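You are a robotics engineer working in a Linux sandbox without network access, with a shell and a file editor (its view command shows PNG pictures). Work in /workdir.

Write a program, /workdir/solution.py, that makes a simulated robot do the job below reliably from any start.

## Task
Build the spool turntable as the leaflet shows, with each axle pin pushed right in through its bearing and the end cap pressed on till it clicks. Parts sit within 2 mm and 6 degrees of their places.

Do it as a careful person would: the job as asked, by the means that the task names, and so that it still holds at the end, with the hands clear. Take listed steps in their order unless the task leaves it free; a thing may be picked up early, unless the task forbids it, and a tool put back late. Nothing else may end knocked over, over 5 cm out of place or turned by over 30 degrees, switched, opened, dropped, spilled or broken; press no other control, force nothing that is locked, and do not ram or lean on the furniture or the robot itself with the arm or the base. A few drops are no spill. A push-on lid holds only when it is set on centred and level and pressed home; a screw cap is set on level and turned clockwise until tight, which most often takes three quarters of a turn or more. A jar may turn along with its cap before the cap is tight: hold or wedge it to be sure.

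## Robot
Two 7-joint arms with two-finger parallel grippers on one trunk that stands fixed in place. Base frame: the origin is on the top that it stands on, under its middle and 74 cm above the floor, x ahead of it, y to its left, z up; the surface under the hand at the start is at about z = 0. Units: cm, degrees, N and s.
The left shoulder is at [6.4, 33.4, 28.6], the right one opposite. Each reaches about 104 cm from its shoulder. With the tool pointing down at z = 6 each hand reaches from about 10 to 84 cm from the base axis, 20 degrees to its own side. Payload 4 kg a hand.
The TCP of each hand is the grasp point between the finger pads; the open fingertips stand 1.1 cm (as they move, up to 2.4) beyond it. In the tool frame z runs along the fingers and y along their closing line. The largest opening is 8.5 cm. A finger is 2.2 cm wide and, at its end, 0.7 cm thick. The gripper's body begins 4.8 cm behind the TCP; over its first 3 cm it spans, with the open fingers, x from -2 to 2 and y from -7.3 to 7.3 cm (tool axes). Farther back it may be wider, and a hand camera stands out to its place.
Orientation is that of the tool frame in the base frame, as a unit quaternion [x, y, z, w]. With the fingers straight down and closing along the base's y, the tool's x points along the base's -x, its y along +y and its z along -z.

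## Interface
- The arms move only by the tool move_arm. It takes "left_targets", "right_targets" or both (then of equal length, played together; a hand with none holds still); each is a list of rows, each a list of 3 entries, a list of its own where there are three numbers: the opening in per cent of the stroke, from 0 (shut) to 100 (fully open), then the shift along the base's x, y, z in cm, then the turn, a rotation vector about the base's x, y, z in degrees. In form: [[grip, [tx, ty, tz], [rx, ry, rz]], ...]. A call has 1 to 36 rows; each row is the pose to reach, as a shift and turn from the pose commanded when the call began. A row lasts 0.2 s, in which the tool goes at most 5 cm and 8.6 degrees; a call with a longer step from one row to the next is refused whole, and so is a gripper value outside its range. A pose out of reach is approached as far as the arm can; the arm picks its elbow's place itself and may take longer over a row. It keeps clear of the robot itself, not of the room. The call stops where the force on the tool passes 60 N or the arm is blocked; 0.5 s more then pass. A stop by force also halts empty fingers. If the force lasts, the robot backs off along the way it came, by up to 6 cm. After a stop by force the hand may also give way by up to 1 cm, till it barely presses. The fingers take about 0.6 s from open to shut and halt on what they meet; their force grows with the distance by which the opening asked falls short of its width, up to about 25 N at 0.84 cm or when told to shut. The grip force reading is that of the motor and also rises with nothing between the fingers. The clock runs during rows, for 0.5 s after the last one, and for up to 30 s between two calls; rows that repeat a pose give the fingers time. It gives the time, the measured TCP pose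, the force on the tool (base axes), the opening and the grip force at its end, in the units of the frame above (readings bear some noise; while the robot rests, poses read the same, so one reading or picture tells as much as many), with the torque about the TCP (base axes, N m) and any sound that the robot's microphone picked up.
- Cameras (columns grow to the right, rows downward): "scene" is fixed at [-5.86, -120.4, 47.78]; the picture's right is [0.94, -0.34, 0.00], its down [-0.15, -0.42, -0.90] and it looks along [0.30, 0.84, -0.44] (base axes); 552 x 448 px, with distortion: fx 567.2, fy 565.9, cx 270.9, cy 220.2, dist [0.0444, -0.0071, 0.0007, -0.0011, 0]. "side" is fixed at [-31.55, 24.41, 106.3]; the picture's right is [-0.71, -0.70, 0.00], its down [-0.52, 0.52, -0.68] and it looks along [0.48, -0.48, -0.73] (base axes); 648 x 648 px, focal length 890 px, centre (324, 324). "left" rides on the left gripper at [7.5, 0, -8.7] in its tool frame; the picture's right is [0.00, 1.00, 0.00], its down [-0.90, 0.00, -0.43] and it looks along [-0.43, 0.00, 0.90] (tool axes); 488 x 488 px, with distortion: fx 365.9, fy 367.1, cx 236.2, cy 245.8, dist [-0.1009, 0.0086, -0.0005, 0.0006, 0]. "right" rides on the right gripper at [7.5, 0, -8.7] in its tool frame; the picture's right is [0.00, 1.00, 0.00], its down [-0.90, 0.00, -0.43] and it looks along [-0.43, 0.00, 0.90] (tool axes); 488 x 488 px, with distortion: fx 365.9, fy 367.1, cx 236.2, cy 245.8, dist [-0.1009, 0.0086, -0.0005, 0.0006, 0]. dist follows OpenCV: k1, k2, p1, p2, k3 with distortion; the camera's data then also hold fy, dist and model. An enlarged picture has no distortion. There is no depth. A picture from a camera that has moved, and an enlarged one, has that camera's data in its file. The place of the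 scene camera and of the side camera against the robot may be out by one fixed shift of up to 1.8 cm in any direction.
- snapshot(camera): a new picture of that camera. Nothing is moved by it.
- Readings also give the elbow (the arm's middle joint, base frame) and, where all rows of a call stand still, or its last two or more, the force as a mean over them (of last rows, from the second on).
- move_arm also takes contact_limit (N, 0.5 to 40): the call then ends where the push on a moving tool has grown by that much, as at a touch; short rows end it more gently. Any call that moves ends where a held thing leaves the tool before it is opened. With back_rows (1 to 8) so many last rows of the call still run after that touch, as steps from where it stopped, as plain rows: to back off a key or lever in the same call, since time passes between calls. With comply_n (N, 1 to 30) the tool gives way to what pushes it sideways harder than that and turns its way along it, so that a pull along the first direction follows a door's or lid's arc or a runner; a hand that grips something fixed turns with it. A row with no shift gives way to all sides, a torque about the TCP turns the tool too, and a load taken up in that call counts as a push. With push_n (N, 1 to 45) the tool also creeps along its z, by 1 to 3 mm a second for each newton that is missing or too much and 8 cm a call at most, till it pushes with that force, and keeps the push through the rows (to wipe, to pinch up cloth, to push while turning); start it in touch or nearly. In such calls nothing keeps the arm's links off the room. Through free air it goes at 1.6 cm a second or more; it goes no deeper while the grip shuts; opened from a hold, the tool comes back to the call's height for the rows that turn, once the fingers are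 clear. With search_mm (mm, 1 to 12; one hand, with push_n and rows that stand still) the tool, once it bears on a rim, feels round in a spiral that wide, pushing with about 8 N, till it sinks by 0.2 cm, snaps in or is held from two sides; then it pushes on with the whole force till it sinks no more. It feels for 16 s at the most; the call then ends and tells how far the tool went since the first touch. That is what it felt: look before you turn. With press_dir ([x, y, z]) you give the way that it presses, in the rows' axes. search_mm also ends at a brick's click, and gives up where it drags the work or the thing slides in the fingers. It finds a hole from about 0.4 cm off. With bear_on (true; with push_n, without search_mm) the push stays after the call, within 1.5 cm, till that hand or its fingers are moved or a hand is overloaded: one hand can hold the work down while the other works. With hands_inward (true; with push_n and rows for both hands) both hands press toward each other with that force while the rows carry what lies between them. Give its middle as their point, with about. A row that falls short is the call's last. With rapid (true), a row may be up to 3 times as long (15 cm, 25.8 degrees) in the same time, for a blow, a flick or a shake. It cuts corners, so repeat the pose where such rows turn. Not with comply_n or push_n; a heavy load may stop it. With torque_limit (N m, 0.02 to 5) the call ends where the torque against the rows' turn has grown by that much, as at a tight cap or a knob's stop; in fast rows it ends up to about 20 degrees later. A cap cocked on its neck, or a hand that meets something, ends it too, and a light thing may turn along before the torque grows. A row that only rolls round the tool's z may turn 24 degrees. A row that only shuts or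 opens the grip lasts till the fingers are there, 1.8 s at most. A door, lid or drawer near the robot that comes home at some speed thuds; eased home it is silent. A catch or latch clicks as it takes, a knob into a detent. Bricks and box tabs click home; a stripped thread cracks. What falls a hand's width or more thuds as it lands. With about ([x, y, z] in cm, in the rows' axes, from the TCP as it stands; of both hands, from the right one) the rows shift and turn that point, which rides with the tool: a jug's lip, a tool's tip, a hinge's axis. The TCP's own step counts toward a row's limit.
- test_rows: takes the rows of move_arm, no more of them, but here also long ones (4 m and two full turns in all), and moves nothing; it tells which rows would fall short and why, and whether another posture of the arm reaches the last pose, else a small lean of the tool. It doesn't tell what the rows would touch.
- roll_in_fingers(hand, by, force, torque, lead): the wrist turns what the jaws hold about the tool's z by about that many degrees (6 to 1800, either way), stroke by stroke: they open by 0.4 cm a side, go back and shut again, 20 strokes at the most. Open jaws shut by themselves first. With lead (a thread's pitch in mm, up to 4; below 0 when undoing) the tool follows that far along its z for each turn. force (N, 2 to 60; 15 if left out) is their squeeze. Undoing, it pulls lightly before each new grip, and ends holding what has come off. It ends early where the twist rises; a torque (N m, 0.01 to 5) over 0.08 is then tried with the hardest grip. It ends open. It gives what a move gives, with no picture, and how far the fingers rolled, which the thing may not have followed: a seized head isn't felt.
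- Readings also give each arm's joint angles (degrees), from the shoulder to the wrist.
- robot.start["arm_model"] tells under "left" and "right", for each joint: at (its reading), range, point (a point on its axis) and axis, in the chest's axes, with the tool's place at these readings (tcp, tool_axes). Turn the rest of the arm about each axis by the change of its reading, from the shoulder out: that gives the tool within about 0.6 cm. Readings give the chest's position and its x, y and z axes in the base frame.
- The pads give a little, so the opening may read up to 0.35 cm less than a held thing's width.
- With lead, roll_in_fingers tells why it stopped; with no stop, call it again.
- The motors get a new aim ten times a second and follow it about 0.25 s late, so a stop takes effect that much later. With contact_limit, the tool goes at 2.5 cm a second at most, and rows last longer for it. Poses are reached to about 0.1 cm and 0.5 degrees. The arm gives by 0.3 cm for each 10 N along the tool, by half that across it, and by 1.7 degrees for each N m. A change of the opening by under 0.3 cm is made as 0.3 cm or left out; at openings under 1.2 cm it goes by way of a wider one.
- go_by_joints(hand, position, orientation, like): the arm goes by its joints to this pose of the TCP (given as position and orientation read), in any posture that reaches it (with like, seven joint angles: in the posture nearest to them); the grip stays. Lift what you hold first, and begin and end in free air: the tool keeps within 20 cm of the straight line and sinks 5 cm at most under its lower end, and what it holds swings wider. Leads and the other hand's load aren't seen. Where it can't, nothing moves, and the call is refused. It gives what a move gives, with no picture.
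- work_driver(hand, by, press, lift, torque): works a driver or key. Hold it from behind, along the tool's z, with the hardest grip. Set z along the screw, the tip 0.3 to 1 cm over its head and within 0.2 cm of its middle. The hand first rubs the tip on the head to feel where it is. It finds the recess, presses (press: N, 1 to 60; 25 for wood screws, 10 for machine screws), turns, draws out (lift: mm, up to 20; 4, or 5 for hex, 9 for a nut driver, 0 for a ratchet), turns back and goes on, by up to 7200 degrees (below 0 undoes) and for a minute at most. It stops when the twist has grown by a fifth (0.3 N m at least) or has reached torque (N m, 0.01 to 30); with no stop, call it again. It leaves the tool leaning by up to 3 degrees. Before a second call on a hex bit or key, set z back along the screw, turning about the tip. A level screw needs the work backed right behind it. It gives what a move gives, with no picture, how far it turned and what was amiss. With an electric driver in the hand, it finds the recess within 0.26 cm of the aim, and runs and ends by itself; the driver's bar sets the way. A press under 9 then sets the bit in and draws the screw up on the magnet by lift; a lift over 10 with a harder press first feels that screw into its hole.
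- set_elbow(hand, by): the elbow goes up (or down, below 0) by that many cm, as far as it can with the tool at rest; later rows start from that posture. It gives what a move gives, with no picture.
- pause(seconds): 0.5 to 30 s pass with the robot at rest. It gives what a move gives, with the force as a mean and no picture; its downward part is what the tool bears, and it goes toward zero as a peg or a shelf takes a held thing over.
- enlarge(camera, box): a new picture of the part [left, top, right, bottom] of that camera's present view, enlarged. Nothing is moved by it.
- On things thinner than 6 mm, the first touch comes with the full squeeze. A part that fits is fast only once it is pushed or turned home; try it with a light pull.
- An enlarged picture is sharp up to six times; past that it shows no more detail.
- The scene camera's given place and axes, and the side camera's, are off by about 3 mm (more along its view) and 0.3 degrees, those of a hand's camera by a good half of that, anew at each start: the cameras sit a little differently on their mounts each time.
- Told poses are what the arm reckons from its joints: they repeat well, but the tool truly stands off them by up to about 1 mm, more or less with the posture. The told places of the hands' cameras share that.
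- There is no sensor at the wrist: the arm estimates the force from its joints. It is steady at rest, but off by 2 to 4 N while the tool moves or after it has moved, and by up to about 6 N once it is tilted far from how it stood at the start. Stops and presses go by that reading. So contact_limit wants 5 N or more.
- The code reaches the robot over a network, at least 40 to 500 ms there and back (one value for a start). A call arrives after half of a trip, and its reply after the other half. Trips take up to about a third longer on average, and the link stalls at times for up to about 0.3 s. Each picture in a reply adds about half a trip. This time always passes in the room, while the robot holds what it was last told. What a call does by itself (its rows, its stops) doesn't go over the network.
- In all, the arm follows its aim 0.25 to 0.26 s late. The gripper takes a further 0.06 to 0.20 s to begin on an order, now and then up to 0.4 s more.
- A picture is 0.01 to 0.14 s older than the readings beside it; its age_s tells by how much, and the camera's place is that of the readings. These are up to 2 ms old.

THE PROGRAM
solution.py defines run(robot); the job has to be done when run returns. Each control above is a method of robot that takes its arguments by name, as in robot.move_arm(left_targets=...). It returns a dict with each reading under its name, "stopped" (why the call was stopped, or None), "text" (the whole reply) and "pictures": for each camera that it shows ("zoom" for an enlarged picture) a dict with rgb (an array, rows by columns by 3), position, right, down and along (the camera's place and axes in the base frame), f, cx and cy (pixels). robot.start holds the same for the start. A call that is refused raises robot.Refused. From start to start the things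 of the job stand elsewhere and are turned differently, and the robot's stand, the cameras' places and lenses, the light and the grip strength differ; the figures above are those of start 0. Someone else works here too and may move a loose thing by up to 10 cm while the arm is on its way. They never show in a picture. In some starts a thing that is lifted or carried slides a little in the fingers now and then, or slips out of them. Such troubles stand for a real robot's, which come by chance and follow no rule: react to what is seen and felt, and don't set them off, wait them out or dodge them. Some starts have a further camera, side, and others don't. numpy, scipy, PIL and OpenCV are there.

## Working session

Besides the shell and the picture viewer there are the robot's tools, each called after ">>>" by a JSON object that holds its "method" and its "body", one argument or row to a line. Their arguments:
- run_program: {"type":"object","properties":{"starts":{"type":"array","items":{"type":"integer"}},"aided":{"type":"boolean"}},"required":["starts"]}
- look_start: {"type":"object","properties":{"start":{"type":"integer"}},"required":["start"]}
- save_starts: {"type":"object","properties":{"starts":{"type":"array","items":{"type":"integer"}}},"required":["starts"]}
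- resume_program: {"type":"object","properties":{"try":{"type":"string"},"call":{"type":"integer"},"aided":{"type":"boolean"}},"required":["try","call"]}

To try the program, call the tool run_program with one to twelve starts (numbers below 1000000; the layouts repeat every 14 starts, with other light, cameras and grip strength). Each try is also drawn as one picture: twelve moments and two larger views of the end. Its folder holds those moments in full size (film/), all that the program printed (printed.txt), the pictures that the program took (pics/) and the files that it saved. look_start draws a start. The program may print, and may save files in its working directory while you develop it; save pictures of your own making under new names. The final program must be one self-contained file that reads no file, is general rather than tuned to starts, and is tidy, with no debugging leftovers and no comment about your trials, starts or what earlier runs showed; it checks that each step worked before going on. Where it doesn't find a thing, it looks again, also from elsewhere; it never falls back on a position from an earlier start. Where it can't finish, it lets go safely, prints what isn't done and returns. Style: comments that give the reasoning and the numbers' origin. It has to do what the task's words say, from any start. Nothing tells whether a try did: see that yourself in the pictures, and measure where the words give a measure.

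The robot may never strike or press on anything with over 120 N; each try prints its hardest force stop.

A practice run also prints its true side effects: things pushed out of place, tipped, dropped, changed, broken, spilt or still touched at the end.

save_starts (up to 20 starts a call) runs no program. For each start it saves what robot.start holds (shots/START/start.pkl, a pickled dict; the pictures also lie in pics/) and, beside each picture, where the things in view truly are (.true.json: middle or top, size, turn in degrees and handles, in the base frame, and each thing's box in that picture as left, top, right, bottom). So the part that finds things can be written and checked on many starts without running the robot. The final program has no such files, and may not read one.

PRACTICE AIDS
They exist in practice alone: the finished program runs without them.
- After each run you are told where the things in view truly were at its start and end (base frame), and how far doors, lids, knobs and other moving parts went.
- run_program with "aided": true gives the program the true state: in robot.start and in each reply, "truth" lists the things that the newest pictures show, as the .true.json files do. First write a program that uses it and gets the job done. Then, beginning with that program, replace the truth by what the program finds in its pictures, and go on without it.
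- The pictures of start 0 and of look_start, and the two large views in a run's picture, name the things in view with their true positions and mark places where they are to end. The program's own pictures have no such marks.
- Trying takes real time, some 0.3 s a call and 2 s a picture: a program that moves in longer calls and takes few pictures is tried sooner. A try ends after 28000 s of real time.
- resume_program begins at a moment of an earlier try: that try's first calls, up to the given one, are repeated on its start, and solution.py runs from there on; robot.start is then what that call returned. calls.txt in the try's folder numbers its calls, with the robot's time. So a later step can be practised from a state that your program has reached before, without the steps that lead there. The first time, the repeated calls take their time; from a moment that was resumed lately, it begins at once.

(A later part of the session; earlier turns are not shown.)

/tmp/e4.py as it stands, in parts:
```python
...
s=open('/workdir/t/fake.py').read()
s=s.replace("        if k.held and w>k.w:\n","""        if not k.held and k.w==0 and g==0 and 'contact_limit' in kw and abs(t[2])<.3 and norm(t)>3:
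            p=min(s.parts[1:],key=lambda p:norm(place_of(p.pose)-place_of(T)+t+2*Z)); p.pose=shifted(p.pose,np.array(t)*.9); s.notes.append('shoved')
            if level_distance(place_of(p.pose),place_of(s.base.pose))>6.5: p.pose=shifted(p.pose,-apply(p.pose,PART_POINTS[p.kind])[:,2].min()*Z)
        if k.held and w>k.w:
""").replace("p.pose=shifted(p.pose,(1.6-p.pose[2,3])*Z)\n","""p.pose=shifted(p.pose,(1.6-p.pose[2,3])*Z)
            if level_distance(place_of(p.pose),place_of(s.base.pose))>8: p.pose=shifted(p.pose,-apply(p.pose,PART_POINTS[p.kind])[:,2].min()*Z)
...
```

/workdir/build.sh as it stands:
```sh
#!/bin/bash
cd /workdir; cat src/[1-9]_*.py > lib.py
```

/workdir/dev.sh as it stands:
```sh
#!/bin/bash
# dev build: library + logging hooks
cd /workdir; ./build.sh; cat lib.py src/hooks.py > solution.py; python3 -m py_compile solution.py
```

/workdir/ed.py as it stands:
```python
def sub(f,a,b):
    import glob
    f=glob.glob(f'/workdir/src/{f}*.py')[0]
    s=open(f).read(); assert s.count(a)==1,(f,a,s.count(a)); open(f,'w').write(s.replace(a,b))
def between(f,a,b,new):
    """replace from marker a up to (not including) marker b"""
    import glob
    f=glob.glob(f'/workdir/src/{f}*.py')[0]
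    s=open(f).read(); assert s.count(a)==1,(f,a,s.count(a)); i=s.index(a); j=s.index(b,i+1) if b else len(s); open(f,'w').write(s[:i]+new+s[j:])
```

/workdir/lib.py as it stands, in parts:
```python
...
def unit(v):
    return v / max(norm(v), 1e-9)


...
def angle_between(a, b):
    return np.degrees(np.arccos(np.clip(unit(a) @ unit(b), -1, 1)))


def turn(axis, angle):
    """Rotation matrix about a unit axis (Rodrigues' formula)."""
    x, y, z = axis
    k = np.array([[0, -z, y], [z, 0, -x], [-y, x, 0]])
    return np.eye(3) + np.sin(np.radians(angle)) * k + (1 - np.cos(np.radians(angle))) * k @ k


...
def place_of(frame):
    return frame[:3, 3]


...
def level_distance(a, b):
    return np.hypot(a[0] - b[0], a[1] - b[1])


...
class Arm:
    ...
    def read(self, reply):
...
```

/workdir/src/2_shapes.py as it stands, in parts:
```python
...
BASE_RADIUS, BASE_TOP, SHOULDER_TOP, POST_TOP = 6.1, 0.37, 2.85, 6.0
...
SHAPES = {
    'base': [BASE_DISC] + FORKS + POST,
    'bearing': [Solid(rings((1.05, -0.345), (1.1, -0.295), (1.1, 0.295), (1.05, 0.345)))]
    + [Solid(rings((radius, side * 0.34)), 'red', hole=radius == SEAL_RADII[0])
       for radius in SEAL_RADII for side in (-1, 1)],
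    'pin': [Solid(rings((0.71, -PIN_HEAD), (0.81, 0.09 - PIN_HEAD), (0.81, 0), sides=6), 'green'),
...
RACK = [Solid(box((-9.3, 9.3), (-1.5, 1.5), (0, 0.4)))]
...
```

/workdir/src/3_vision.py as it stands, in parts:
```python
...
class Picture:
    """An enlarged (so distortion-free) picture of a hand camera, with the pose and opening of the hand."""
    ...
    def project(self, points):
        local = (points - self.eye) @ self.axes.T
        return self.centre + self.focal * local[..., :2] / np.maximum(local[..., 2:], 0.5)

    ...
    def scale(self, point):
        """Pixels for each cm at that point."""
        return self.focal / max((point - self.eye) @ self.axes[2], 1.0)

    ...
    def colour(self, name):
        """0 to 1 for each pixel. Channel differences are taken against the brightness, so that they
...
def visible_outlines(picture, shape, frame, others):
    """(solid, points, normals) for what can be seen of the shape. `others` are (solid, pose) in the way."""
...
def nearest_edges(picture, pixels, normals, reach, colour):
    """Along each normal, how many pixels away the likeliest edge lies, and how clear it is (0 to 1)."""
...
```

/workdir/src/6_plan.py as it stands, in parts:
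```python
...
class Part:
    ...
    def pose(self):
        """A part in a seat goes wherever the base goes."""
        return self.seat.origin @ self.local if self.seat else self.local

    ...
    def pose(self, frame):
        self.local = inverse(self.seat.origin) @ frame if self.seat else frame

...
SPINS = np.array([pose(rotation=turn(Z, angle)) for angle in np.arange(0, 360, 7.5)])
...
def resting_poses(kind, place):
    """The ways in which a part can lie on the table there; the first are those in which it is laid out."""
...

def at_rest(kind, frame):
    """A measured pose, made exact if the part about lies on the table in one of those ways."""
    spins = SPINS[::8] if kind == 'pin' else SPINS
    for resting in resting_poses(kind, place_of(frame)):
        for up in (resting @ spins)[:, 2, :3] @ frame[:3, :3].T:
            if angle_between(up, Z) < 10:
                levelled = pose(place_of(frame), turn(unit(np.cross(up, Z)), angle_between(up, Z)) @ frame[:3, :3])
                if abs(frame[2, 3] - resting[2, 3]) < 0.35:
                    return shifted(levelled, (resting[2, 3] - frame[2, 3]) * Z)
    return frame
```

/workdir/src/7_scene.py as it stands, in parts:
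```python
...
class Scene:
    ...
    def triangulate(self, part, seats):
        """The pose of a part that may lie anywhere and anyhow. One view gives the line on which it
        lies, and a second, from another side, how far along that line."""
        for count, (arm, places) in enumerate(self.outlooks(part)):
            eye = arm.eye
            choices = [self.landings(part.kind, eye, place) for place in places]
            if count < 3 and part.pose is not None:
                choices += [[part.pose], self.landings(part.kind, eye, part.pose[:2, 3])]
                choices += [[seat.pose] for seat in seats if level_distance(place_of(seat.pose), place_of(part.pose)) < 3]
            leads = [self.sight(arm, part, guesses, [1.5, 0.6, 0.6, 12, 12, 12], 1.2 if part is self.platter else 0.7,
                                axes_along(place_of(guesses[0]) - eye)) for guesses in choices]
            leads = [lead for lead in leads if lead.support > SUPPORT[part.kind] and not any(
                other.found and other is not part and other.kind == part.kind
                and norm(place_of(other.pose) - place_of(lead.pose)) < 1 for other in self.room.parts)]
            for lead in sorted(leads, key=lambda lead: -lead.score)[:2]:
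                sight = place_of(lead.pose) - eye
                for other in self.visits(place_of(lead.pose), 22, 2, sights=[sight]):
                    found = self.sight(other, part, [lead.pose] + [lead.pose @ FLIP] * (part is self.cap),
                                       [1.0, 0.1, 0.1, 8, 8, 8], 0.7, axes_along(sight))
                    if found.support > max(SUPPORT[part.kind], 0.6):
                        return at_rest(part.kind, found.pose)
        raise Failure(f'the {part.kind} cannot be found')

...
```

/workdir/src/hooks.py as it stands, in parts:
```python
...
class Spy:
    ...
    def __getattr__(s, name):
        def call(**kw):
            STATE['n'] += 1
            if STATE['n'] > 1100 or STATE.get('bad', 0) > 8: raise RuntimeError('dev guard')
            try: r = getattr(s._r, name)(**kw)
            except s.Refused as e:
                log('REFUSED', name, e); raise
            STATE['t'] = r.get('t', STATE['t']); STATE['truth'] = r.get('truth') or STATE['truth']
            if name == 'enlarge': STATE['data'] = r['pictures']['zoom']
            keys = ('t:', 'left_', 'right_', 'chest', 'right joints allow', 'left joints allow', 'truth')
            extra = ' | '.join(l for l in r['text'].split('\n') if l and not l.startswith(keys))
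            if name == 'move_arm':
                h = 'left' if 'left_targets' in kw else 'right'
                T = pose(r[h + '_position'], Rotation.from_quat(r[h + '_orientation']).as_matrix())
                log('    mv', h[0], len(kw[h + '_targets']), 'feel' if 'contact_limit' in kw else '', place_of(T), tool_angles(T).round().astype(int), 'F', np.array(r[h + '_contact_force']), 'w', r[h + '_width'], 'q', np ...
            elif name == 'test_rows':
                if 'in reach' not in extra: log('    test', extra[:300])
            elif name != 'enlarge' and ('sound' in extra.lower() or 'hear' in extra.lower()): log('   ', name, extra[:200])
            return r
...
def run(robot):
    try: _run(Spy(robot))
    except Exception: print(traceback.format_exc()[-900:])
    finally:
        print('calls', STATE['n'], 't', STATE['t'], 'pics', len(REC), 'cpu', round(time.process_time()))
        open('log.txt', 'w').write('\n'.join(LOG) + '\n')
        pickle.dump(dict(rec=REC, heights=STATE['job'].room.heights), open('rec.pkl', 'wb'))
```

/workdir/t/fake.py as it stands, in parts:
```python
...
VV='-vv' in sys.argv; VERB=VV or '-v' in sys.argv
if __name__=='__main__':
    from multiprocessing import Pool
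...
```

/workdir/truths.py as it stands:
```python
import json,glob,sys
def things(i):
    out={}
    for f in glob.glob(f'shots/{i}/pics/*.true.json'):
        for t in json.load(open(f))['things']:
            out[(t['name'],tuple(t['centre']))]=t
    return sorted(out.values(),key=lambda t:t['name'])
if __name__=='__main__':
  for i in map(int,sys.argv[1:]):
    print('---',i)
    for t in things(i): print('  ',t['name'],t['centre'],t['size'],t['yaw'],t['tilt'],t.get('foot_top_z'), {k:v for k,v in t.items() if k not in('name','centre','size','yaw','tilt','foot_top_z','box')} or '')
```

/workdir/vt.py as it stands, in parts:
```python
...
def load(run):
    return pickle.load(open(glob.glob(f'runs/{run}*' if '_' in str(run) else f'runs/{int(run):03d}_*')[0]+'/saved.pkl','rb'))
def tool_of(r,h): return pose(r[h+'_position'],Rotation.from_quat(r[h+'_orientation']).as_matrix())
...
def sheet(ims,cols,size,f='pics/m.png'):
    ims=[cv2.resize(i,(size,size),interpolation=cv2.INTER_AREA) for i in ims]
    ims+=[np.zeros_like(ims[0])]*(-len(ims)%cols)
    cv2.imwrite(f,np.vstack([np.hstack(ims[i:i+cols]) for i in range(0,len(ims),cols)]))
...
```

```bash
cd /workdir && cat > /tmp/e3.py <<'EOF'
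from ed import *
between(6,"def at_rest(kind, frame):",None,'''def at_rest(kind, frame, floor):
    """A measured pose, made exact if the part about lies in one of those ways on a floor of that height."""
    spins = SPINS[::8] if kind == 'pin' else SPINS
    for resting in resting_poses(kind, place_of(frame)):
        rise = floor + resting[2, 3] - frame[2, 3]
        up = max((resting @ spins)[:, 2, :3] @ frame[:3, :3].T, key=lambda way: way[2])
        if abs(rise) < 0.3 and angle_between(up, Z) < 10:
            return pose(place_of(frame) + rise * Z, turn(unit(np.cross(up, Z)), angle_between(up, Z)) @ frame[:3, :3])
    return frame
''')
sub(7,"""                        return at_rest(part.kind, found.pose)
""","""                        on_base = self.base.found and level_distance(place_of(found.pose), place_of(self.base.pose)) < BASE_RADIUS
                        return at_rest(part.kind, found.pose, BASE_TOP if on_base else 0)
""")
EOF
python3 -c "import sys; sys.path.insert(0,'/workdir'); exec(open('/tmp/e3.py').read())"; export OMP_NUM_THREADS=1 OPENBLAS_NUM_THREADS=1; time ./py t/fake.py -v 0 1 2 3 4 5 6 7 8 9 10 11 12 13 | cut -c1-330
```

```text
0 OK 19s t=526 piL0.4*(7,0>7,-0) piR0.3(0,0>-0,0)>-10,-0) baR0.1*[4, -95](8,0>8,0) piL0.0*(0,0>0,-0) piR0.2(0,0>-0,0)>-0,0) piL0.0*(0,0>0,-0) piR0.3(0,0>0,30)>0,0) plR0.1(7,0>7,-0) caR0.1(8,0>8,0)  
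1 OK 12s t=361 piL0.0(-0,0>0,-0)>0,0) piL0.4(0,0>-0,0)>-0,-0) piL1.7(15,0>15,-0)>-10,-0) plR0.2(8,0>8,-0) caR0.2(7,0>8,-0)  
2 OK 12s t=382 piL0.0(0,0>-0,-0)>-0,-0) piL0.1(-0,0>0,-0)>0,-0) piL0.2(0,0>-0,-0)>-0,0) plR0.5(7,0>8,-0) caL0.5(15,0>15,-0)  
3 OK 23s t=447 baL0.1*[8, 70](-7,0>-8,0) piL0.0(0,0>-0,-0)>-0,-0) piL0.0*(0,0>-0,-0) piR0.4(0,0>0,-0)>-10,0) baR0.1*[0, -70](8,0>8,-0) piL0.0(0,0>-0,0)>-0,-0) plR0.1(8,0>8,0) caR3.1(38,0>37,0)  
4 OK 15s t=381 piL0.0(0,0>-0,-0)>-0,-0) piL0.1(0,0>-0,0)>0,0) baL0.0*[0, -70](-0,0>-0,-0) piL0.1(0,0>-0,-0)>-0,-0) plR1.1(23,0>22,0) caR2.1(30,0>30,0)  
5 OK 31s t=510 piR0.6*(7,0>8,-0) piR0.5(0,0>-0,-0)>-10,-0) baR0.1*[4, 150](8,0>8,0) PIL1.6*(22,0>23,-0) piR0.2(-0,0>-0,-0)>-10,-0) PIR3.1*(38,0>0,0) piR0.8(0,0>-0,0)>30,-0) plR0.1(8,0>7,0) caR0.0(0,0>-0,0)  
6 OK 19s t=446 piL0.1(0,0>-0,-0)>-0,-0) piL1.6(15,0>15,-0)>0,0) baL0.0*[0, -45](0,0>0,0) piR5.0*(30,0>30,0) piL0.0(-0,0>-0,0)>-0,-0) plR0.5(15,0>15,-0) caL0.1(0,0>-0,0)  
7 OK 12s t=380 piL0.0(0,0>-0,-0)>0,0) piL0.0(-0,0>-0,0)>-0,0) piL1.6(15,0>15,-0)>-10,-0) plR0.4(7,0>8,0) caL0.1(7,0>7,-0)  
8 OK 12s t=344 piL0.0(0,0>-0,-0)>-0,0) piL0.0(-0,0>-0,-0)>0,-0) piL0.3(0,0>0,0)>-0,0) plR0.4(8,0>8,0) caR0.9(15,0>15,0)  
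9 OK 26s t=449 piL1.3(-7,0>-8,-0)>-10,0) baR0.1*[4, 120](7,0>8,-0) piL0.1(0,0>-0,-0)>-10,0) PIR3.3*(37,0>0,-0) piR0.3(0,0>-0,-0)>-10,-0) plR0.1(8,0>8,0) caR1.1(23,0>22,0)  
10 OK 28s t=471 baR0.3*[8, -70](15,0>15,0) piL1.4(-7,0>-7,0)>-0,-0) piL0.0*(0,0>-0,-0) piR0.6(0,0>0,0)>-10,0) baR0.1*[0, -70](8,-0>8,0) piL0.1(-0,0>0,-0)>-0,-0) plR0.2(8,0>8,0) caR0.4(8,0>8,-0)  
11 OK 21s t=399 piL0.0(0,0>-0,-0)>-0,-0) piL0.4(7,0>7,-0)>0,0) baL0.0*[0, -70](-0,0>0,-0) piL0.0(0,0>-0,-0)>-0,-0) plR0.8(15,-0>15,0) caL0.1(-0,0>-0,0)  
12 OK 26s t=402 piL0.0(-0,0>-0,-0)>0,-0) baL0.0*[4, 0](-0,0>0,0) piL0.0(0,0>0,-0)>-0,-0) piL0.4(7,0>7,-0)>-0,-0) plR0.7(15,0>15,0) caL1.4(23,0>22,-0)  
13 OK 30s t=449 piL0.0(0,0>-0,-0)>0,-0) baR0.3*[8, 120](15,0>15,-0) piL0.0(-0,0>-0,0)>-10,-0) PIR3.1*(37,0>0,-0) piR0.4(0,0>-0,0)>-10,0) plR0.1(7,0>8,0) caR2.0(30,0>30,-0)  
real	2m30.458s
user	4m14.817s
sys	0m0.479s
```

```bash
cd /workdir && ./lg 024_start0 | grep -v " mv " | grep -B3 -A12 '!!' | cut -c1-150 | head -24;  ./lg 024_start0 | grep -E "misfit|PICK" | cut -c1-100 | tail -24;  ./lg 024_start5 | grep -v " mv "| tail -7 | cut -c1-150
```

```text
159 199 PICK pin left -> a spare place cost .0 at [18.6 -18.45 .7] [-165. 0. 0.]
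166 216 see#43 locate l pin s=.75 L=11 d=[-.02 -.06 .07] a=.5 z=.77 err [-.03 -.05 .07] T [18.8, -18.4, .7] y-166 t90
170 220 see#44 locate l pin s=.00 L=11 d=[0. 0. 0.] a=.0 z=.77 err [4.37 2.45 .07] T [14.4, -20.9, .7] y-165 t90
170 220 !! pick the pin is not where it was
170 220 RECOVER 
173 224 SEARCH pin
178 229 wide#45 l
179 229 see#46 triangulate l pin s=.83 L=11 d=[.09 .1 .28] a=14.8 z=.98 err [.07 .03 .28] T [14.4, -20.9, .7] y-165 t90
180 229 see#47 triangulate l pin s=.00 L=11 d=[0. 0. 0.] a=.0 z=.77 err [4.37 2.45 .07] T [14.4, -20.9, .7] y-165 t90
181 229 see#48 triangulate l pin s=.00 L=9 d=[0. 0. 0.] a=.0 z=1.55 err [4.17 2.4 1.05] T [14.4, -20.9, .7] y-165 t90
185 235 see#49 triangulate l pin s=.88 L=11 d=[-.1 -.06 -.17] a=4.0 z=.82 err [-.02 -.04 .13] T [14.4, -20.9, .7] y-165 t90
185 235 PICK pin left -> a spare place cost .1 at [14.18 -20.99 .82] [-167. -5. 0.]
189 242 see#50 locate l pin s=.83 L=11 d=[-.01 .01 .04] a=1.7 z=.86 err [-.03 -.02 .17] T [14.4, -20.9, .7] y-165 t90
193 246 see#51 locate l pin s=.78 L=11 d=[.05 .02 .01] a=.1 z=.87 err [.01 0 .18] T [14.4, -20.9, .7] y-165 t90
200 255 see#52 measure_load l pin s=.81 L=9 d=[-.02 -.05 0.] a=1.2 z=3.45 err [.04 -.04 .16] T [14.4, -20.9, 3.3] y94 t90
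200 255 PLACE a spare place
185 235 PICK pin left -> a spare place cost .1 at [14.18 -20.99 .82] [-167. -5. 0.]
211 269 PICK pin right -> axle pin 3 cost .3 at [39.45 -10. .7] [180. 0. 0.]
248 324 -> misfit axle pin 3 [.22 .01 .26]
260 345 -> misfit axle pin 3 [.06 .02 2.4]
260 345 PICK base right -> a handier place cost .1 at [24.64 -51.1 -.02] [150. 8. 0.]
283 379 -> misfit bearing 3 in its fork [-.01 .05 2.22]
293 388 -> misfit bearing 1 in its fork [.03 .02 2.4]
298 392 -> misfit bearing 2 in its fork [.05 .05 2.26]
303 397 -> misfit axle pin 3 [.08 .02 .77]
303 397 PICK pin left -> a spare place cost .0 at [18.7 -33.95 .77] [-141. 0. 0.]
331 440 PICK pin right -> axle pin 1 cost .1 at [39.45 -10. .7] [180. 0. 0.]
368 496 -> misfit axle pin 1 [.5 .02 .29]
379 511 -> misfit axle pin 1 [.07 .03 2.14]
379 511 PICK pin left -> a spare place cost .0 at [18.81 -29.08 .76] [-175. 0. 0.]
409 554 PICK pin right -> axle pin 2 cost .3 at [39.45 -10. .7] [180. 0. 0.]
446 610 -> misfit axle pin 2 [.37 .03 .81]
464 629 -> misfit axle pin 2 [.09 .02 .93]
464 629 PICK bearing right -> the bearing on the post cost .2 at [29. -21.35 1.6] [-165. 7. 0.]
494 663 -> misfit the bearing on the post [.04 .05 .65]
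498 667 PICK platter right -> the platter cost .1 at [36.99 -73.61 -.02] [45. 7. -0.]
527 703 -> misfit the platter [.04 .03 .38]
527 703 PICK cap right -> the end cap cost .1 at [10.47 -63.38 .72] [75. 7. 0.]
556 735 -> misfit the end cap [0 .03 1.29]
577 755 -> misfit the end cap [-.09 .05 1.46]
678 827 see#206 locate r pin s=.84 L=9 d=[.01 -.04 -.01] a=.1 z=.81 err [.02 -.06 .11] T [10.9, -61.1, .7] y-44 t90
684 836 see#207 measure_load r pin s=.83 L=7 d=[-.04 -.03 .01] a=.2 z=3.53 err [.03 -.06 .12] T [10.9, -61.1, 3.4] y-137 t90
684 836 PLACE axle pin 2
688 839 see#208 locate r base s=.89 L=36 d=[-.06 -.02 .01] a=.2 z=.05 err [-.03 -.02 .05] T [5.1, -55.4, 3.0] y-71 t0
689 839 see#209 measure_load r pin s=.85 L=7 d=[-.01 .03 -.01] a=.3 z=8.16 err [.08 -.12 .16] T [11.2, -60.6, 8.0] y156 t91
690 841 !! place the right arm stopped: stopped in row 2 (right hand): the held thing left the tool; the commanded pose is now the measured one
690 841 RECOVER 
```

```bash
cd /workdir && python3 - <<'EOF'
import sys; sys.path.insert(0,'/workdir')
from ed import *
sub('hooks',"    except Exception: print(traceback.format_exc()[-900:])","    except Exception as e: print('dev guard' if 'dev guard' in str(e) else traceback.format_exc()[-700:])")
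sub('hooks',"STATE.get('bad', 0) > 8","STATE.get('bad', 0) > 9")
sub('hooks',"STATE['n'] > 1100","STATE['n'] > 1300")
EOF
./dev.sh
```

```text
(no output)
```

>>> {"method": "run_program", "body": {
  "starts": [8,6,5,3,9,13],
  "aided": true
}}

```text
start 8: the program ran to its end; ended at 624 s after 497 calls; force stops 0; side effects: none; picture: runs/025_start8/film.png
truly, at the start (base frame, cm): turntable base middle [25.0, -21.3, 3.0], turned 7.0 degrees; ball bearing middle [28.9, 0.2, 1.5], turned 0.0 degrees; axle pin middle [20.7, -10.4, 0.7], turned -164.0 degrees; ball bearing middle [28.9, -3.8, 1.5], turned 0.0 degrees; axle pin middle [6.0, -11.1, 0.7], turned 165.0 degrees; ball bearing middle [28.9, -7.8, 1.5], turned 0.0 degrees; axle pin middle [17.1, -3.8, 0.7], turned 166.0 degrees; ball bearing middle [29.0, 3.6, 1.6], turned -90.0 degrees; platter middle [26.8, -42.8, 1.1], turned 174.0 degrees; end cap middle [16.3, -45.7, 0.8], turned 170.0 degrees; leaflet middle [49.4, -17.5, 13.3], turned -96.0 degrees
truly, at the end (base frame, cm): turntable base middle [24.4, -21.8, 3.0], turned 5.0 degrees; ball bearing middle [24.8, -26.8, 1.6], turned 6.0 degrees; axle pin middle [24.9, -27.6, 1.6], turned 51.0 degrees; ball bearing middle [19.9, -19.7, 1.6], turned -114.0 degrees; axle pin middle [19.1, -19.3, 1.6], turned 50.0 degrees; ball bearing middle [28.5, -18.9, 1.6], turned 125.0 degrees; axle pin middle [29.2, -18.4, 1.6], turned -56.0 degrees; ball bearing middle [24.4, -21.8, 3.2], turned 176.0 degrees; platter middle [24.3, -21.8, 3.8], turned -127.0 degrees; end cap middle [24.4, -21.8, 5.8], turned -90.0 degrees; leaflet middle [48.9, 42.0, 13.3], turned -90.0 degrees
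Trying again: the pin missed its hole.
Trying again: the left arm stopped: stopped in row 14 (left hand): the held thing left the tool; the commanded pose is now the measured one.
Trying again: the pin missed its hole.
The turntable is built.
calls 497 t 624.2 pics 132 cpu 34

start 6: the program ran to its end; ended at 674 s after 529 calls; force stops 0; side effects: none; picture: runs/025_start6/film.png
truly, at the start (base frame, cm): turntable base middle [22.7, -26.1, 3.0], turned 170.0 degrees; ball bearing middle [23.9, 0.2, 1.5], turned 0.0 degrees; axle pin middle [11.5, -22.9, 0.7], turned -154.0 degrees; ball bearing middle [23.9, -3.8, 1.5], turned 0.0 degrees; axle pin middle [14.9, -2.2, 0.7], turned -157.0 degrees; ball bearing middle [23.9, -7.8, 1.5], turned 0.0 degrees; axle pin middle [6.1, 6.1, 0.7], turned -158.0 degrees; ball bearing middle [24.0, 3.6, 1.6], turned -90.0 degrees; platter middle [23.3, -46.2, 1.1], turned 106.0 degrees; end cap middle [-0.9, -23.7, 0.8], turned 13.0 degrees; leaflet middle [44.7, -24.3, 13.3], turned -86.0 degrees
truly, at the end (base frame, cm): turntable base middle [22.3, -26.9, 3.0], turned -120.0 degrees; ball bearing middle [26.6, -24.4, 1.6], turned -61.0 degrees; axle pin middle [27.4, -24.0, 1.6], turned -75.0 degrees; ball bearing middle [22.3, -31.9, 1.6], turned -1.0 degrees; axle pin middle [17.3, -23.9, 1.6], turned -106.0 degrees; ball bearing middle [17.9, -24.4, 1.6], turned 60.0 degrees; axle pin middle [22.3, -32.7, 1.6], turned 165.0 degrees; ball bearing middle [22.3, -26.9, 3.2], turned 3.0 degrees; platter middle [22.3, -26.9, 3.8], turned 140.0 degrees; end cap middle [22.3, -26.9, 5.8], turned 167.0 degrees; leaflet middle [43.9, 42.0, 13.3], turned -90.0 degrees
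Trying again: the base is not where it was.
The turntable is built.
calls 529 t 674.4 pics 138 cpu 43

start 5: the program ran to its end; ended at 716 s after 561 calls; force stops 0; side effects: none; picture: runs/025_start5/film.png
truly, at the start (base frame, cm): turntable base middle [11.3, -57.2, 3.0], turned 140.0 degrees; ball bearing middle [28.9, -34.8, 1.5], turned 0.0 degrees; axle pin middle [20.6, -45.2, 0.7], turned 155.0 degrees; ball bearing middle [28.9, -38.8, 1.5], turned 0.0 degrees; axle pin middle [25.1, -51.8, 0.7], turned 179.0 degrees; ball bearing middle [28.9, -42.8, 1.5], turned 0.0 degrees; axle pin middle [15.4, -37.4, 0.7], turned -157.0 degrees; ball bearing middle [29.0, -31.4, 1.6], turned -90.0 degrees; platter middle [29.2, -64.9, 1.1], turned 82.0 degrees; end cap middle [13.4, -74.0, 0.8], turned -156.0 degrees; leaflet middle [50.5, -60.2, 13.3], turned -87.0 degrees; leaflet middle [48.9, 7.0, 13.3], turned -90.0 degrees; clamp nut middle [25.3, 5.6, 7.0], turned -90.0 degrees; fan shroud middle [22.8, 7.0, 5.0], turned -90.0 degrees; clogged hot end middle [20.9, -10.1, 1.5], turned -90.0 degrees; scrap tray middle [23.0, 27.0, 1.3], turned -87.0 degrees
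truly, at the end (base frame, cm): turntable base middle [11.1, -60.8, 3.0], turned -70.0 degrees; ball bearing middle [11.9, -55.8, 1.6], turned 171.0 degrees; axle pin middle [15.6, -64.5, 1.6], turned 158.0 degrees; ball bearing middle [14.9, -63.9, 1.6], turned -129.0 degrees; axle pin middle [12.0, -55.0, 1.6], turned -27.0 degrees; ball bearing middle [6.4, -62.5, 1.6], turned -70.0 degrees; axle pin middle [15.4, -37.4, 0.7], turned -157.0 degrees; ball bearing middle [29.0, -31.4, 1.6], turned -90.0 degrees; platter middle [29.2, -64.9, 1.1], turned 82.0 degrees; end cap middle [13.0, -82.4, 0.8], turned -160.0 degrees; clogged hot end middle [20.9, -10.1, 1.5], turned -90.0 degrees; leaflet middle [50.5, -60.2, 13.3], turned -87.0 degrees
Trying again: the pin is not where it was.
Trying again: the pin is not where it was.
Trying again: the pin is not where it was.
Trying again: the pin is not where it was.
Trying again: the pin is not where it was.
Trying again: the pin is not where it was.
Trying again: the pin is not where it was.
Trying again: the pin is not where it was.
Trying again: the pin is not where it was.
Trying again: the pin is not where it was.
dev guard
calls 562 t 715.4 pics 155 cpu 68

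start 3: the program ran to its end; ended at 715 s after 529 calls; force stops 0; side effects: none; picture: runs/025_start3/film.png
truly, at the start (base frame, cm): turntable base middle [22.1, -37.1, 3.0], turned -15.0 degrees; ball bearing middle [28.9, -9.8, 1.5], turned 0.0 degrees; axle pin middle [22.6, -26.7, 0.7], turned -170.0 degrees; ball bearing middle [28.9, -13.8, 1.5], turned 0.0 degrees; axle pin middle [16.1, -21.9, 0.7], turned -173.0 degrees; ball bearing middle [28.9, -17.8, 1.5], turned 0.0 degrees; axle pin middle [7.8, -14.3, 0.7], turned -137.0 degrees; ball bearing middle [29.0, -6.4, 1.6], turned -90.0 degrees; platter middle [27.2, -57.4, 1.1], turned -48.0 degrees; leaflet middle [51.0, -32.1, 13.3], turned -88.0 degrees; clogged hot end middle [20.9, 14.9, 1.5], turned -90.0 degrees; leaflet middle [48.9, 32.0, 13.3], turned -90.0 degrees
truly, at the end (base frame, cm): turntable base middle [29.9, -37.0, 3.0], turned -16.0 degrees; ball bearing middle [26.4, -33.5, 1.6], turned 44.0 degrees; axle pin middle [25.8, -32.9, 1.6], turned 29.0 degrees; ball bearing middle [28.6, -41.8, 1.6], turned -16.0 degrees; axle pin middle [35.6, -35.6, 1.6], turned 120.0 degrees; ball bearing middle [34.8, -35.8, 1.6], turned -76.0 degrees; axle pin middle [28.3, -42.6, 1.6], turned 149.0 degrees; ball bearing middle [29.9, -37.0, 3.2], turned -87.0 degrees; platter middle [29.9, -37.1, 3.8], turned -14.0 degrees; end cap middle [29.9, -37.0, 5.8], turned -67.0 degrees; leaflet middle [48.9, 32.0, 13.3], turned -90.0 degrees
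The turntable is built.
calls 529 t 715.1 pics 142 cpu 48

start 9: the program ran to its end; ended at 788 s after 561 calls; force stops 0; side effects: none; picture: runs/025_start9/film.png
truly, at the start (base frame, cm): turntable base middle [28.4, -39.8, 3.0], turned 145.0 degrees; ball bearing middle [28.9, -14.8, 1.5], turned 0.0 degrees; axle pin middle [15.8, -32.4, 0.7], turned 156.0 degrees; ball bearing middle [28.9, -18.8, 1.5], turned 0.0 degrees; axle pin middle [19.0, -24.9, 0.7], turned -170.0 degrees; ball bearing middle [28.9, -22.8, 1.5], turned 0.0 degrees; axle pin middle [13.0, -12.7, 0.7], turned -165.0 degrees; ball bearing middle [29.0, -11.4, 1.6], turned -90.0 degrees; platter middle [6.1, -62.6, 1.1], turned 17.0 degrees; end cap middle [15.1, -45.2, 0.8], turned 122.0 degrees; leaflet middle [50.1, -35.3, 13.3], turned -93.0 degrees; leaflet middle [48.9, 27.0, 13.3], turned -90.0 degrees; clogged hot end middle [20.9, 9.9, 1.5], turned -90.0 degrees
truly, at the end (base frame, cm): turntable base middle [30.6, -37.5, 3.0], turned -95.0 degrees; ball bearing middle [33.5, -33.4, 1.6], turned 145.0 degrees; axle pin middle [33.1, -42.8, 1.6], turned 42.0 degrees; ball bearing middle [32.7, -42.0, 1.6], turned -156.0 degrees; axle pin middle [34.0, -32.7, 1.6], turned -50.0 degrees; ball bearing middle [25.7, -37.0, 1.6], turned 85.0 degrees; axle pin middle [24.8, -37.0, 1.6], turned 69.0 degrees; ball bearing middle [30.6, -37.5, 3.2], turned -115.0 degrees; platter middle [30.6, -37.5, 3.8], turned 96.0 degrees; end cap middle [30.6, -37.5, 5.8], turned -174.0 degrees; clamp nut middle [25.3, 25.6, 7.0], turned -90.0 degrees; leaflet middle [48.9, 27.0, 13.3], turned -90.0 degrees; fan shroud middle [22.8, 27.0, 5.0], turned -90.0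 degrees
Trying again: the pin is not where it was.
Trying again: the pin has swivelled in the fingers.
Trying again: the cap in the fingers is unclear.
Trying again: the cap in the fingers is unclear.
Trying again: the cap in the fingers is unclear.
The turntable is built.
calls 561 t 787.5 pics 147 cpu 44

start 13: the program ran to its end; ended at 725 s after 551 calls; force stops 0; side effects: none; picture: runs/025_start13/film.png
truly, at the start (base frame, cm): turntable base middle [22.3, -39.5, 3.0], turned -72.0 degrees; ball bearing middle [28.9, -14.8, 1.5], turned 0.0 degrees; axle pin middle [11.0, -26.4, 0.7], turned 168.0 degrees; ball bearing middle [28.9, -18.8, 1.5], turned 0.0 degrees; axle pin middle [18.8, -27.0, 0.7], turned 179.0 degrees; ball bearing middle [28.9, -22.8, 1.5], turned 0.0 degrees; axle pin middle [19.5, -20.0, 0.7], turned 177.0 degrees; ball bearing middle [29.0, -11.4, 1.6], turned -90.0 degrees; platter middle [17.9, -58.9, 1.1], turned 108.0 degrees; end cap middle [6.5, -44.6, 0.8], turned 145.0 degrees; leaflet middle [50.8, -33.9, 13.3], turned -88.0 degrees; clogged hot end middle [20.9, 9.9, 1.5], turned -90.0 degrees; leaflet middle [48.9, 27.0, 13.3], turned -90.0 degrees
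truly, at the end (base frame, cm): turntable base middle [28.9, -40.1, 3.0], turned 47.0 degrees; ball bearing middle [30.0, -35.2, 1.6], turned 167.0 degrees; axle pin middle [33.2, -44.1, 1.6], turned -134.0 degrees; ball bearing middle [32.5, -43.5, 1.6], turned -132.0 degrees; axle pin middle [23.3, -41.8, 1.6], turned 92.0 degrees; ball bearing middle [24.2, -41.5, 1.6], turned -72.0 degrees; axle pin middle [30.2, -34.4, 1.6], turned -28.0 degrees; ball bearing middle [28.9, -40.1, 3.2], turned -116.0 degrees; platter middle [28.9, -40.1, 3.8], turned 172.0 degrees; end cap middle [28.9, -40.1, 5.8], turned -128.0 degrees; leaflet middle [48.9, 27.0, 13.3], turned -90.0 degrees
Trying again: the pin missed its hole.
Trying again: the pin missed its hole.
Trying again: the pin missed its hole.
Trying again: the pin missed its hole.
The turntable is built.
calls 551 t 725.4 pics 147 cpu 45
```

```bash
cd /workdir; ./lg 025_start5 | grep -v " mv " | grep -B4 -m2 '!!' | cut -c1-150; echo; ./lg 025_start13 | grep -v " mv " | grep -B3 '!!' | cut -c1-140; ./lg 025_start8 | grep -v " mv " | grep -B3 'missed' | cut -c1-140; echo;  ./lg 025_start9 | grep -v " mv " | grep -B3 '!!' | cut -c1-140 | head -24
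```

```text
346 456 -> misfit axle pin 2 [.05 .01 1.46]
346 456 PICK pin right -> a spare place cost 3.1 at [15.18 -37.51 .73] [113. 38. 0.]
350 466 see#90 locate r pin s=.91 L=10 d=[.06 -.01 .04] a=.0 z=.76 err [.02 -.04 .06] T [15.4, -37.4, .7] y-157 t90
354 470 see#91 locate r pin s=.60 L=10 d=[-.01 0 .02] a=.1 z=.78 err [.02 -.05 .08] T [15.4, -37.4, .7] y-157 t90
354 470 !! pick the pin is not where it was
--
369 486 see#96 triangulate r pin s=1.00 L=10 d=[-.02 .15 -.26] a=16.3 z=.76 err [.01 -.09 .06] T [15.4, -37.4, .7] y-157 t90
369 486 PICK pin right -> a spare place cost 3.1 at [15.23 -37.57 .7] [113. 37. -0.]
373 494 see#97 locate r pin s=.91 L=10 d=[.02 .05 .05] a=.2 z=.75 err [.03 -.04 .05] T [15.4, -37.4, .7] y-157 t90
377 498 see#98 locate r pin s=.60 L=10 d=[.01 0. -.01] a=.1 z=.75 err [.03 -.04 .05] T [15.4, -37.4, .7] y-157 t90
377 498 !! pick the pin is not where it was

188 265 see#48 measure_load l pin s=.98 L=8 d=[-.03 .02 .03] a=.3 z=1.58 err [.03 .04 -.12] T [23.8, -31.5, 1.7] y-56 t90
189 265 see#49 locate l base s=.96 L=26 d=[-.02 .03 -.01] a=.1 z=-.09 err [.09 .11 -.09] T [22.1, -39.5, 3.0] y-72 t0
193 270 see#50 base_gave_way l base s=.95 L=29 d=[0 .07 0.] a=.1 z=-.08 err [-.02 .1 -.08] T [22.1, -39.9, 3.0] y-72 t0
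194 271 !! place the pin missed its hole
--
206 283 see#53 measure_load l pin s=.95 L=8 d=[-.03 -.01 0.] a=.3 z=1.69 err [.03 .11 -.11] T [23.8, -32.0, 1.8] y-61 t90
207 283 see#54 locate l base s=.92 L=27 d=[-.01 0. -.02] a=.1 z=-.10 err [0 .07 -.1] T [22.1, -39.9, 3.0] y-72 t0
212 288 see#55 base_gave_way l base s=.93 L=30 d=[.03 .13 .02] a=.2 z=-.08 err [.02 .1 -.08] T [22.0, -40.3, 3.0] y-72 t0
213 289 !! place the pin missed its hole
--
380 530 see#100 measure_load r pin s=.95 L=8 d=[.04 -.04 -0.] a=1.3 z=1.53 err [0. -.09 .03] T [35.7, -46.5, 1.5] y-133 t90
381 530 see#101 locate r base s=.93 L=26 d=[.01 .02 .03] a=.1 z=.01 err [.04 -.03 .01] T [29.8, -41.0, 3.0] y47 t0
386 535 see#102 base_gave_way r base s=.94 L=29 d=[.13 -.08 0.] a=.1 z=.01 err [0. -.07 .01] T [29.6, -40.7, 3.0] y47 t0
387 536 !! place the pin missed its hole
--
399 548 see#105 measure_load r pin s=.94 L=8 d=[.04 -.01 -.03] a=.8 z=1.73 err [.09 -.08 -.07] T [35.5, -46.3, 1.8] y-133 t90
400 548 see#106 locate r base s=.93 L=26 d=[.05 .07 -.01] a=.1 z=-.00 err [.02 -.04 -0.] T [29.6, -40.7, 3.0] y47 t0
404 552 see#107 base_gave_way r base s=.95 L=29 d=[.01 -.07 .02] a=.2 z=.02 err [.05 -.07 .02] T [29.2, -40.4, 3.0] y47 t0
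405 553 !! place the pin missed its hole
189 250 see#50 measure_load l pin s=.74 L=8 d=[-.03 .01 -0.] a=.4 z=1.68 err [-.07 -.04 .08] T [31.5, -16.5, 1.6] y-145 t98
190 250 see#51 locate l base s=.96 L=28 d=[-.01 .01 .01] a=.1 z=.09 err [-.08 -.07 .09] T [25.0, -21.3, 3.0] y7 t0
193 253 see#52 base_gave_way l base s=.93 L=30 d=[.13 .1 -.01] a=.3 z=.08 err [-.04 .04 .08] T [24.7, -21.6, 3.0] y6 t0
194 255 !! place the pin missed its hole
--
236 305 see#63 measure_load l pin s=.94 L=8 d=[.01 -.05 .12] a=.5 z=1.90 err [-.03 .03 .1] T [31.2, -16.8, 1.8] y-53 t91
237 305 see#64 locate l base s=.95 L=26 d=[.03 -.03 0.] a=.1 z=.09 err [-.02 .02 .09] T [24.7, -21.6, 3.0] y6 t0
242 310 see#65 base_gave_way l base s=.95 L=28 d=[.16 .11 0.] a=.2 z=.09 err [-.06 .03 .09] T [24.5, -21.8, 3.0] y6 t0
243 312 !! place the pin missed its hole

169 247 -> misfit bearing 3 in its fork [.05 .01 2.51]
169 247 PICK pin left -> axle pin 1 cost 1.3 at [12.84 -12.81 .71] [-165. -7. 0.]
176 265 see#43 locate l pin s=.00 L=11 d=[-.19 .04 0.] a=.1 z=.71 err [-3.76 -6.32 .01] T [16.6, -6.4, .7] y-152 t90
176 265 !! pick the pin is not where it was
--
333 504 PLACE a spare place
337 510 see#89 measure_load r pin s=.93 L=9 d=[-.03 -.05 -.04] a=9.5 z=7.89 err [-.02 .05 -.01] T [39.7, -7.1, 7.9] y92 t90
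341 515 see#90 measure_load r pin s=.90 L=9 d=[.03 -.14 -.07] a=4.7 z=1.71 err [.05 -.12 -.09] T [39.6, -7.0, 1.8] y91 t90
341 515 !! place the pin has swivelled in the fingers
--
477 691 see#124 locate r cap s=.78 L=8 d=[.01 .03 .04] a=.1 z=.76 err [-.07 .05 -.04] T [15.1, -45.2, .8] y122 t0
481 695 see#125 measure_load r cap s=.54 L=5 d=[-.01 .05 -.06] a=1.6 z=2.70 err [-.08 .11 0.] T [15.1, -45.2, 2.7] y122 t0
482 695 see#126 measure_load r cap s=.52 L=5 d=[-.01 .06 -.07] a=1.9 z=2.69 err [-.09 .13 -.01] T [15.1, -45.2, 2.7] y122 t0
482 695 !! pick the cap in the fingers is unclear
--
489 704 see#127 locate r platter s=.86 L=54 d=[0 -.01 -.03] a=.2 z=2.69 err [-.03 0 -.01] T [30.6, -37.5, 3.8] y96 t0
490 704 see#128 measure_load r cap s=.55 L=5 d=[-.02 .04 -.04] a=1.9 z=8.50 err [-.03 -.01 -.1] T [30.6, -37.4, 8.6] y139 t0
491 704 see#129 measure_load r cap s=.57 L=5 d=[-.02 .05 -.05] a=1.7 z=8.49 err [-.04 0 -.11] T [30.6, -37.4, 8.6] y139 t0
491 704 !! place the cap in the fingers is unclear
--
494 708 see#130 locate r platter s=.85 L=54 d=[0 0. -.03] a=.9 z=2.69 err [-.03 0 -.01] T [30.6, -37.5, 3.8] y96 t0
495 708 see#131 measure_load r cap s=.55 L=5 d=[-.02 .04 -.04] a=1.8 z=8.50 err [-.03 -.01 -.1] T [30.6, -37.4, 8.6] y139 t0
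496 708 see#132 measure_load r cap s=.56 L=5 d=[-.02 .05 -.05] a=2.0 z=8.49 err [-.04 0 -.11] T [30.6, -37.4, 8.6] y139 t0
496 708 !! place the cap in the fingers is unclear
```

```bash
cd /workdir && cat > rv.py <<'EOF'
# dev: view recorded pictures: rv.py RUN "[ids]" cols size   or   rv.py "RUN:ids RUN:ids" cols size
import sys
from vt import *
def loadrec(run):
    d=pickle.load(open(glob.glob(f'runs/{run}*')[0]+'/rec.pkl','rb')); return d
def P_of(r):
    d=dict(r['data']); d['rgb']=cv2.imdecode(d['rgb'],1); return Picture(d,r['tool'],r['width'],r['mount'])
def others_of(r):
    o=[(s,f) for k,f in r.get('parts',[]) for s in SHAPES[k] if s.faces is not None]
    return o+([(s,r['rack']) for s in RACK] if r.get('rack') is not None else [])
def show(r,shape,fr,text):
    P=P_of(r); im=(255*(P.rgb/255)**0.75)[:,:,::-1].astype('u1').copy()
    if shape:
        for solid,pts,n in visible_outlines(P,shape,fr,P.hand+others_of(r)):
            c=P.colour(solid.colour) if solid.colour else None; px=P.project(pts)
            m,cl=nearest_edges(P,px,n,4,1-c if solid.hole else c); ok=(abs(m)<max(1.5,.025*P.scale(place_of(fr))))&(cl>.25)
            for (u,v),g in zip(px,ok): cv2.circle(im,(int(round(u)),int(round(v))),1,(255,255,0) if g else (255,0,255),-1)
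    im=im[::-1,::-1].copy(); cv2.putText(im,text,(4,16),0,.5,(0,255,255),1); return im
if __name__=='__main__':
    a=sys.argv[1:]; ims=[]
    jobs=[(x.split(':')[0],eval('['+x.split(':')[1]+']')) for x in a.pop(0).split()] if ':' in a[0] else [(a.pop(0),eval(a.pop(0)))]
    for run,ids in jobs:
        R=loadrec(run)['rec']
        for i in ids:
            r=R[i]; ims.append(show(r,SHAPES[r['kind']] if r['kind'] and len(a)<3 else None,r.get('result'),f"{run[-3:]} {i} {r['who']} {r.get('support',0):.2f}"))
    sheet(ims,int(a[0]),int(a[1]))
EOF
./py rv.py "025_start5:91 025_start9:125,89 025_start8:50 025_start13:48,50" 3 440; ./lg 025_start13 186 226 | grep -E " mv |gave" | cut -c1-100 | head -30
```

```text
186 264 mv l 6 feel [24.21 -29.98 3.52] [77 0 0] F [-1.5 .3 -.2] w 1.6 q [68 63 -14 53 14 65 22] 
190 267 mv l 1 [24.27 -30.03 3.45] [78 -1 1] F [-1.3 .3 0.] w 1.6 q [68 63 -14 53 13 64 22] 
191 268 mv l 4 feel [24.01 -30.94 3.5] [78 -1 1] F [-2. .1 -.6] w 1.6 q [69 64 -14 50 13 66 22] 
193 270 see#50 base_gave_way l base s=.95 L=29 d=[0 .07 0.] a=.1 z=-.08 err [-.02 .1 -.08] T [22.1, 
194 271 mv l 1 [24.25 -30.45 3.48] [78 -1 1] F [-2.4 -.6 .4] w 1.6 q [68 64 -14 52 13 65 22] 
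196 274 mv l 5 [24.2 -30.48 6.52] [78 -1 1] F [-2.8 -.8 -.6] w 1.6 q [68 62 -15 51 13 68 22] 
199 277 mv l 6 [24.12 -30.41 9.99] [78 0 0] F [-2.3 -.4 -1.] w 1.6 q [69 60 -14 49 13 72 22] 
203 280 mv l 2 [24.11 -30.47 6.56] [78 0 0] F [-1.9 0. -1.] w 1.6 q [69 62 -14 51 14 68 21] 
204 281 mv l 6 feel [24.19 -30.39 3.62] [78 0 0] F [-1.8 -1.4 -.4] w 1.6 q [68 63 -14 53 14 65 21] 
208 284 mv l 1 [24.08 -30.47 3.64] [78 0 0] F [-1.7 -1.2 -.6] w 1.6 q [69 64 -14 52 14 65 21] 
209 285 mv l 1 [24.15 -30.36 3.6] [78 0 0] F [-1.6 -1. .4] w 1.6 q [69 64 -14 52 14 65 21] 
210 286 mv l 4 feel [23.92 -31.33 3.55] [78 0 0] F [-.1 -.6 .5] w 1.6 q [70 65 -14 49 14 67 21] 
212 288 see#55 base_gave_way l base s=.93 L=30 d=[.03 .13 .02] a=.2 z=-.08 err [.02 .1 -.08] T [22.0
213 289 mv l 2 [24.14 -30.8 3.64] [77 0 0] F [-.8 -1.4 -.9] w 1.6 q [69 64 -14 51 14 66 22] 
215 292 mv l 5 [24.1 -30.76 6.64] [77 0 0] F [-2.1 -1.2 -2.] w 1.6 q [69 62 -14 50 14 69 22] 
218 295 mv l 6 [24.12 -30.89 10.04] [78 0 0] F [-2.6 -1.2 -.5] w 1.6 q [69 60 -14 47 13 74 22] 
222 298 mv l 2 [24.07 -30.87 6.22] [78 0 0] F [-3.5 -1. -1.6] w 1.6 q [69 63 -14 49 14 69 21] 
223 300 mv l 6 feel [24.02 -30.77 3.36] [78 0 0] F [-3.2 -.5 -.7] w 1.6 q [69 64 -14 51 14 66 21] 
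```

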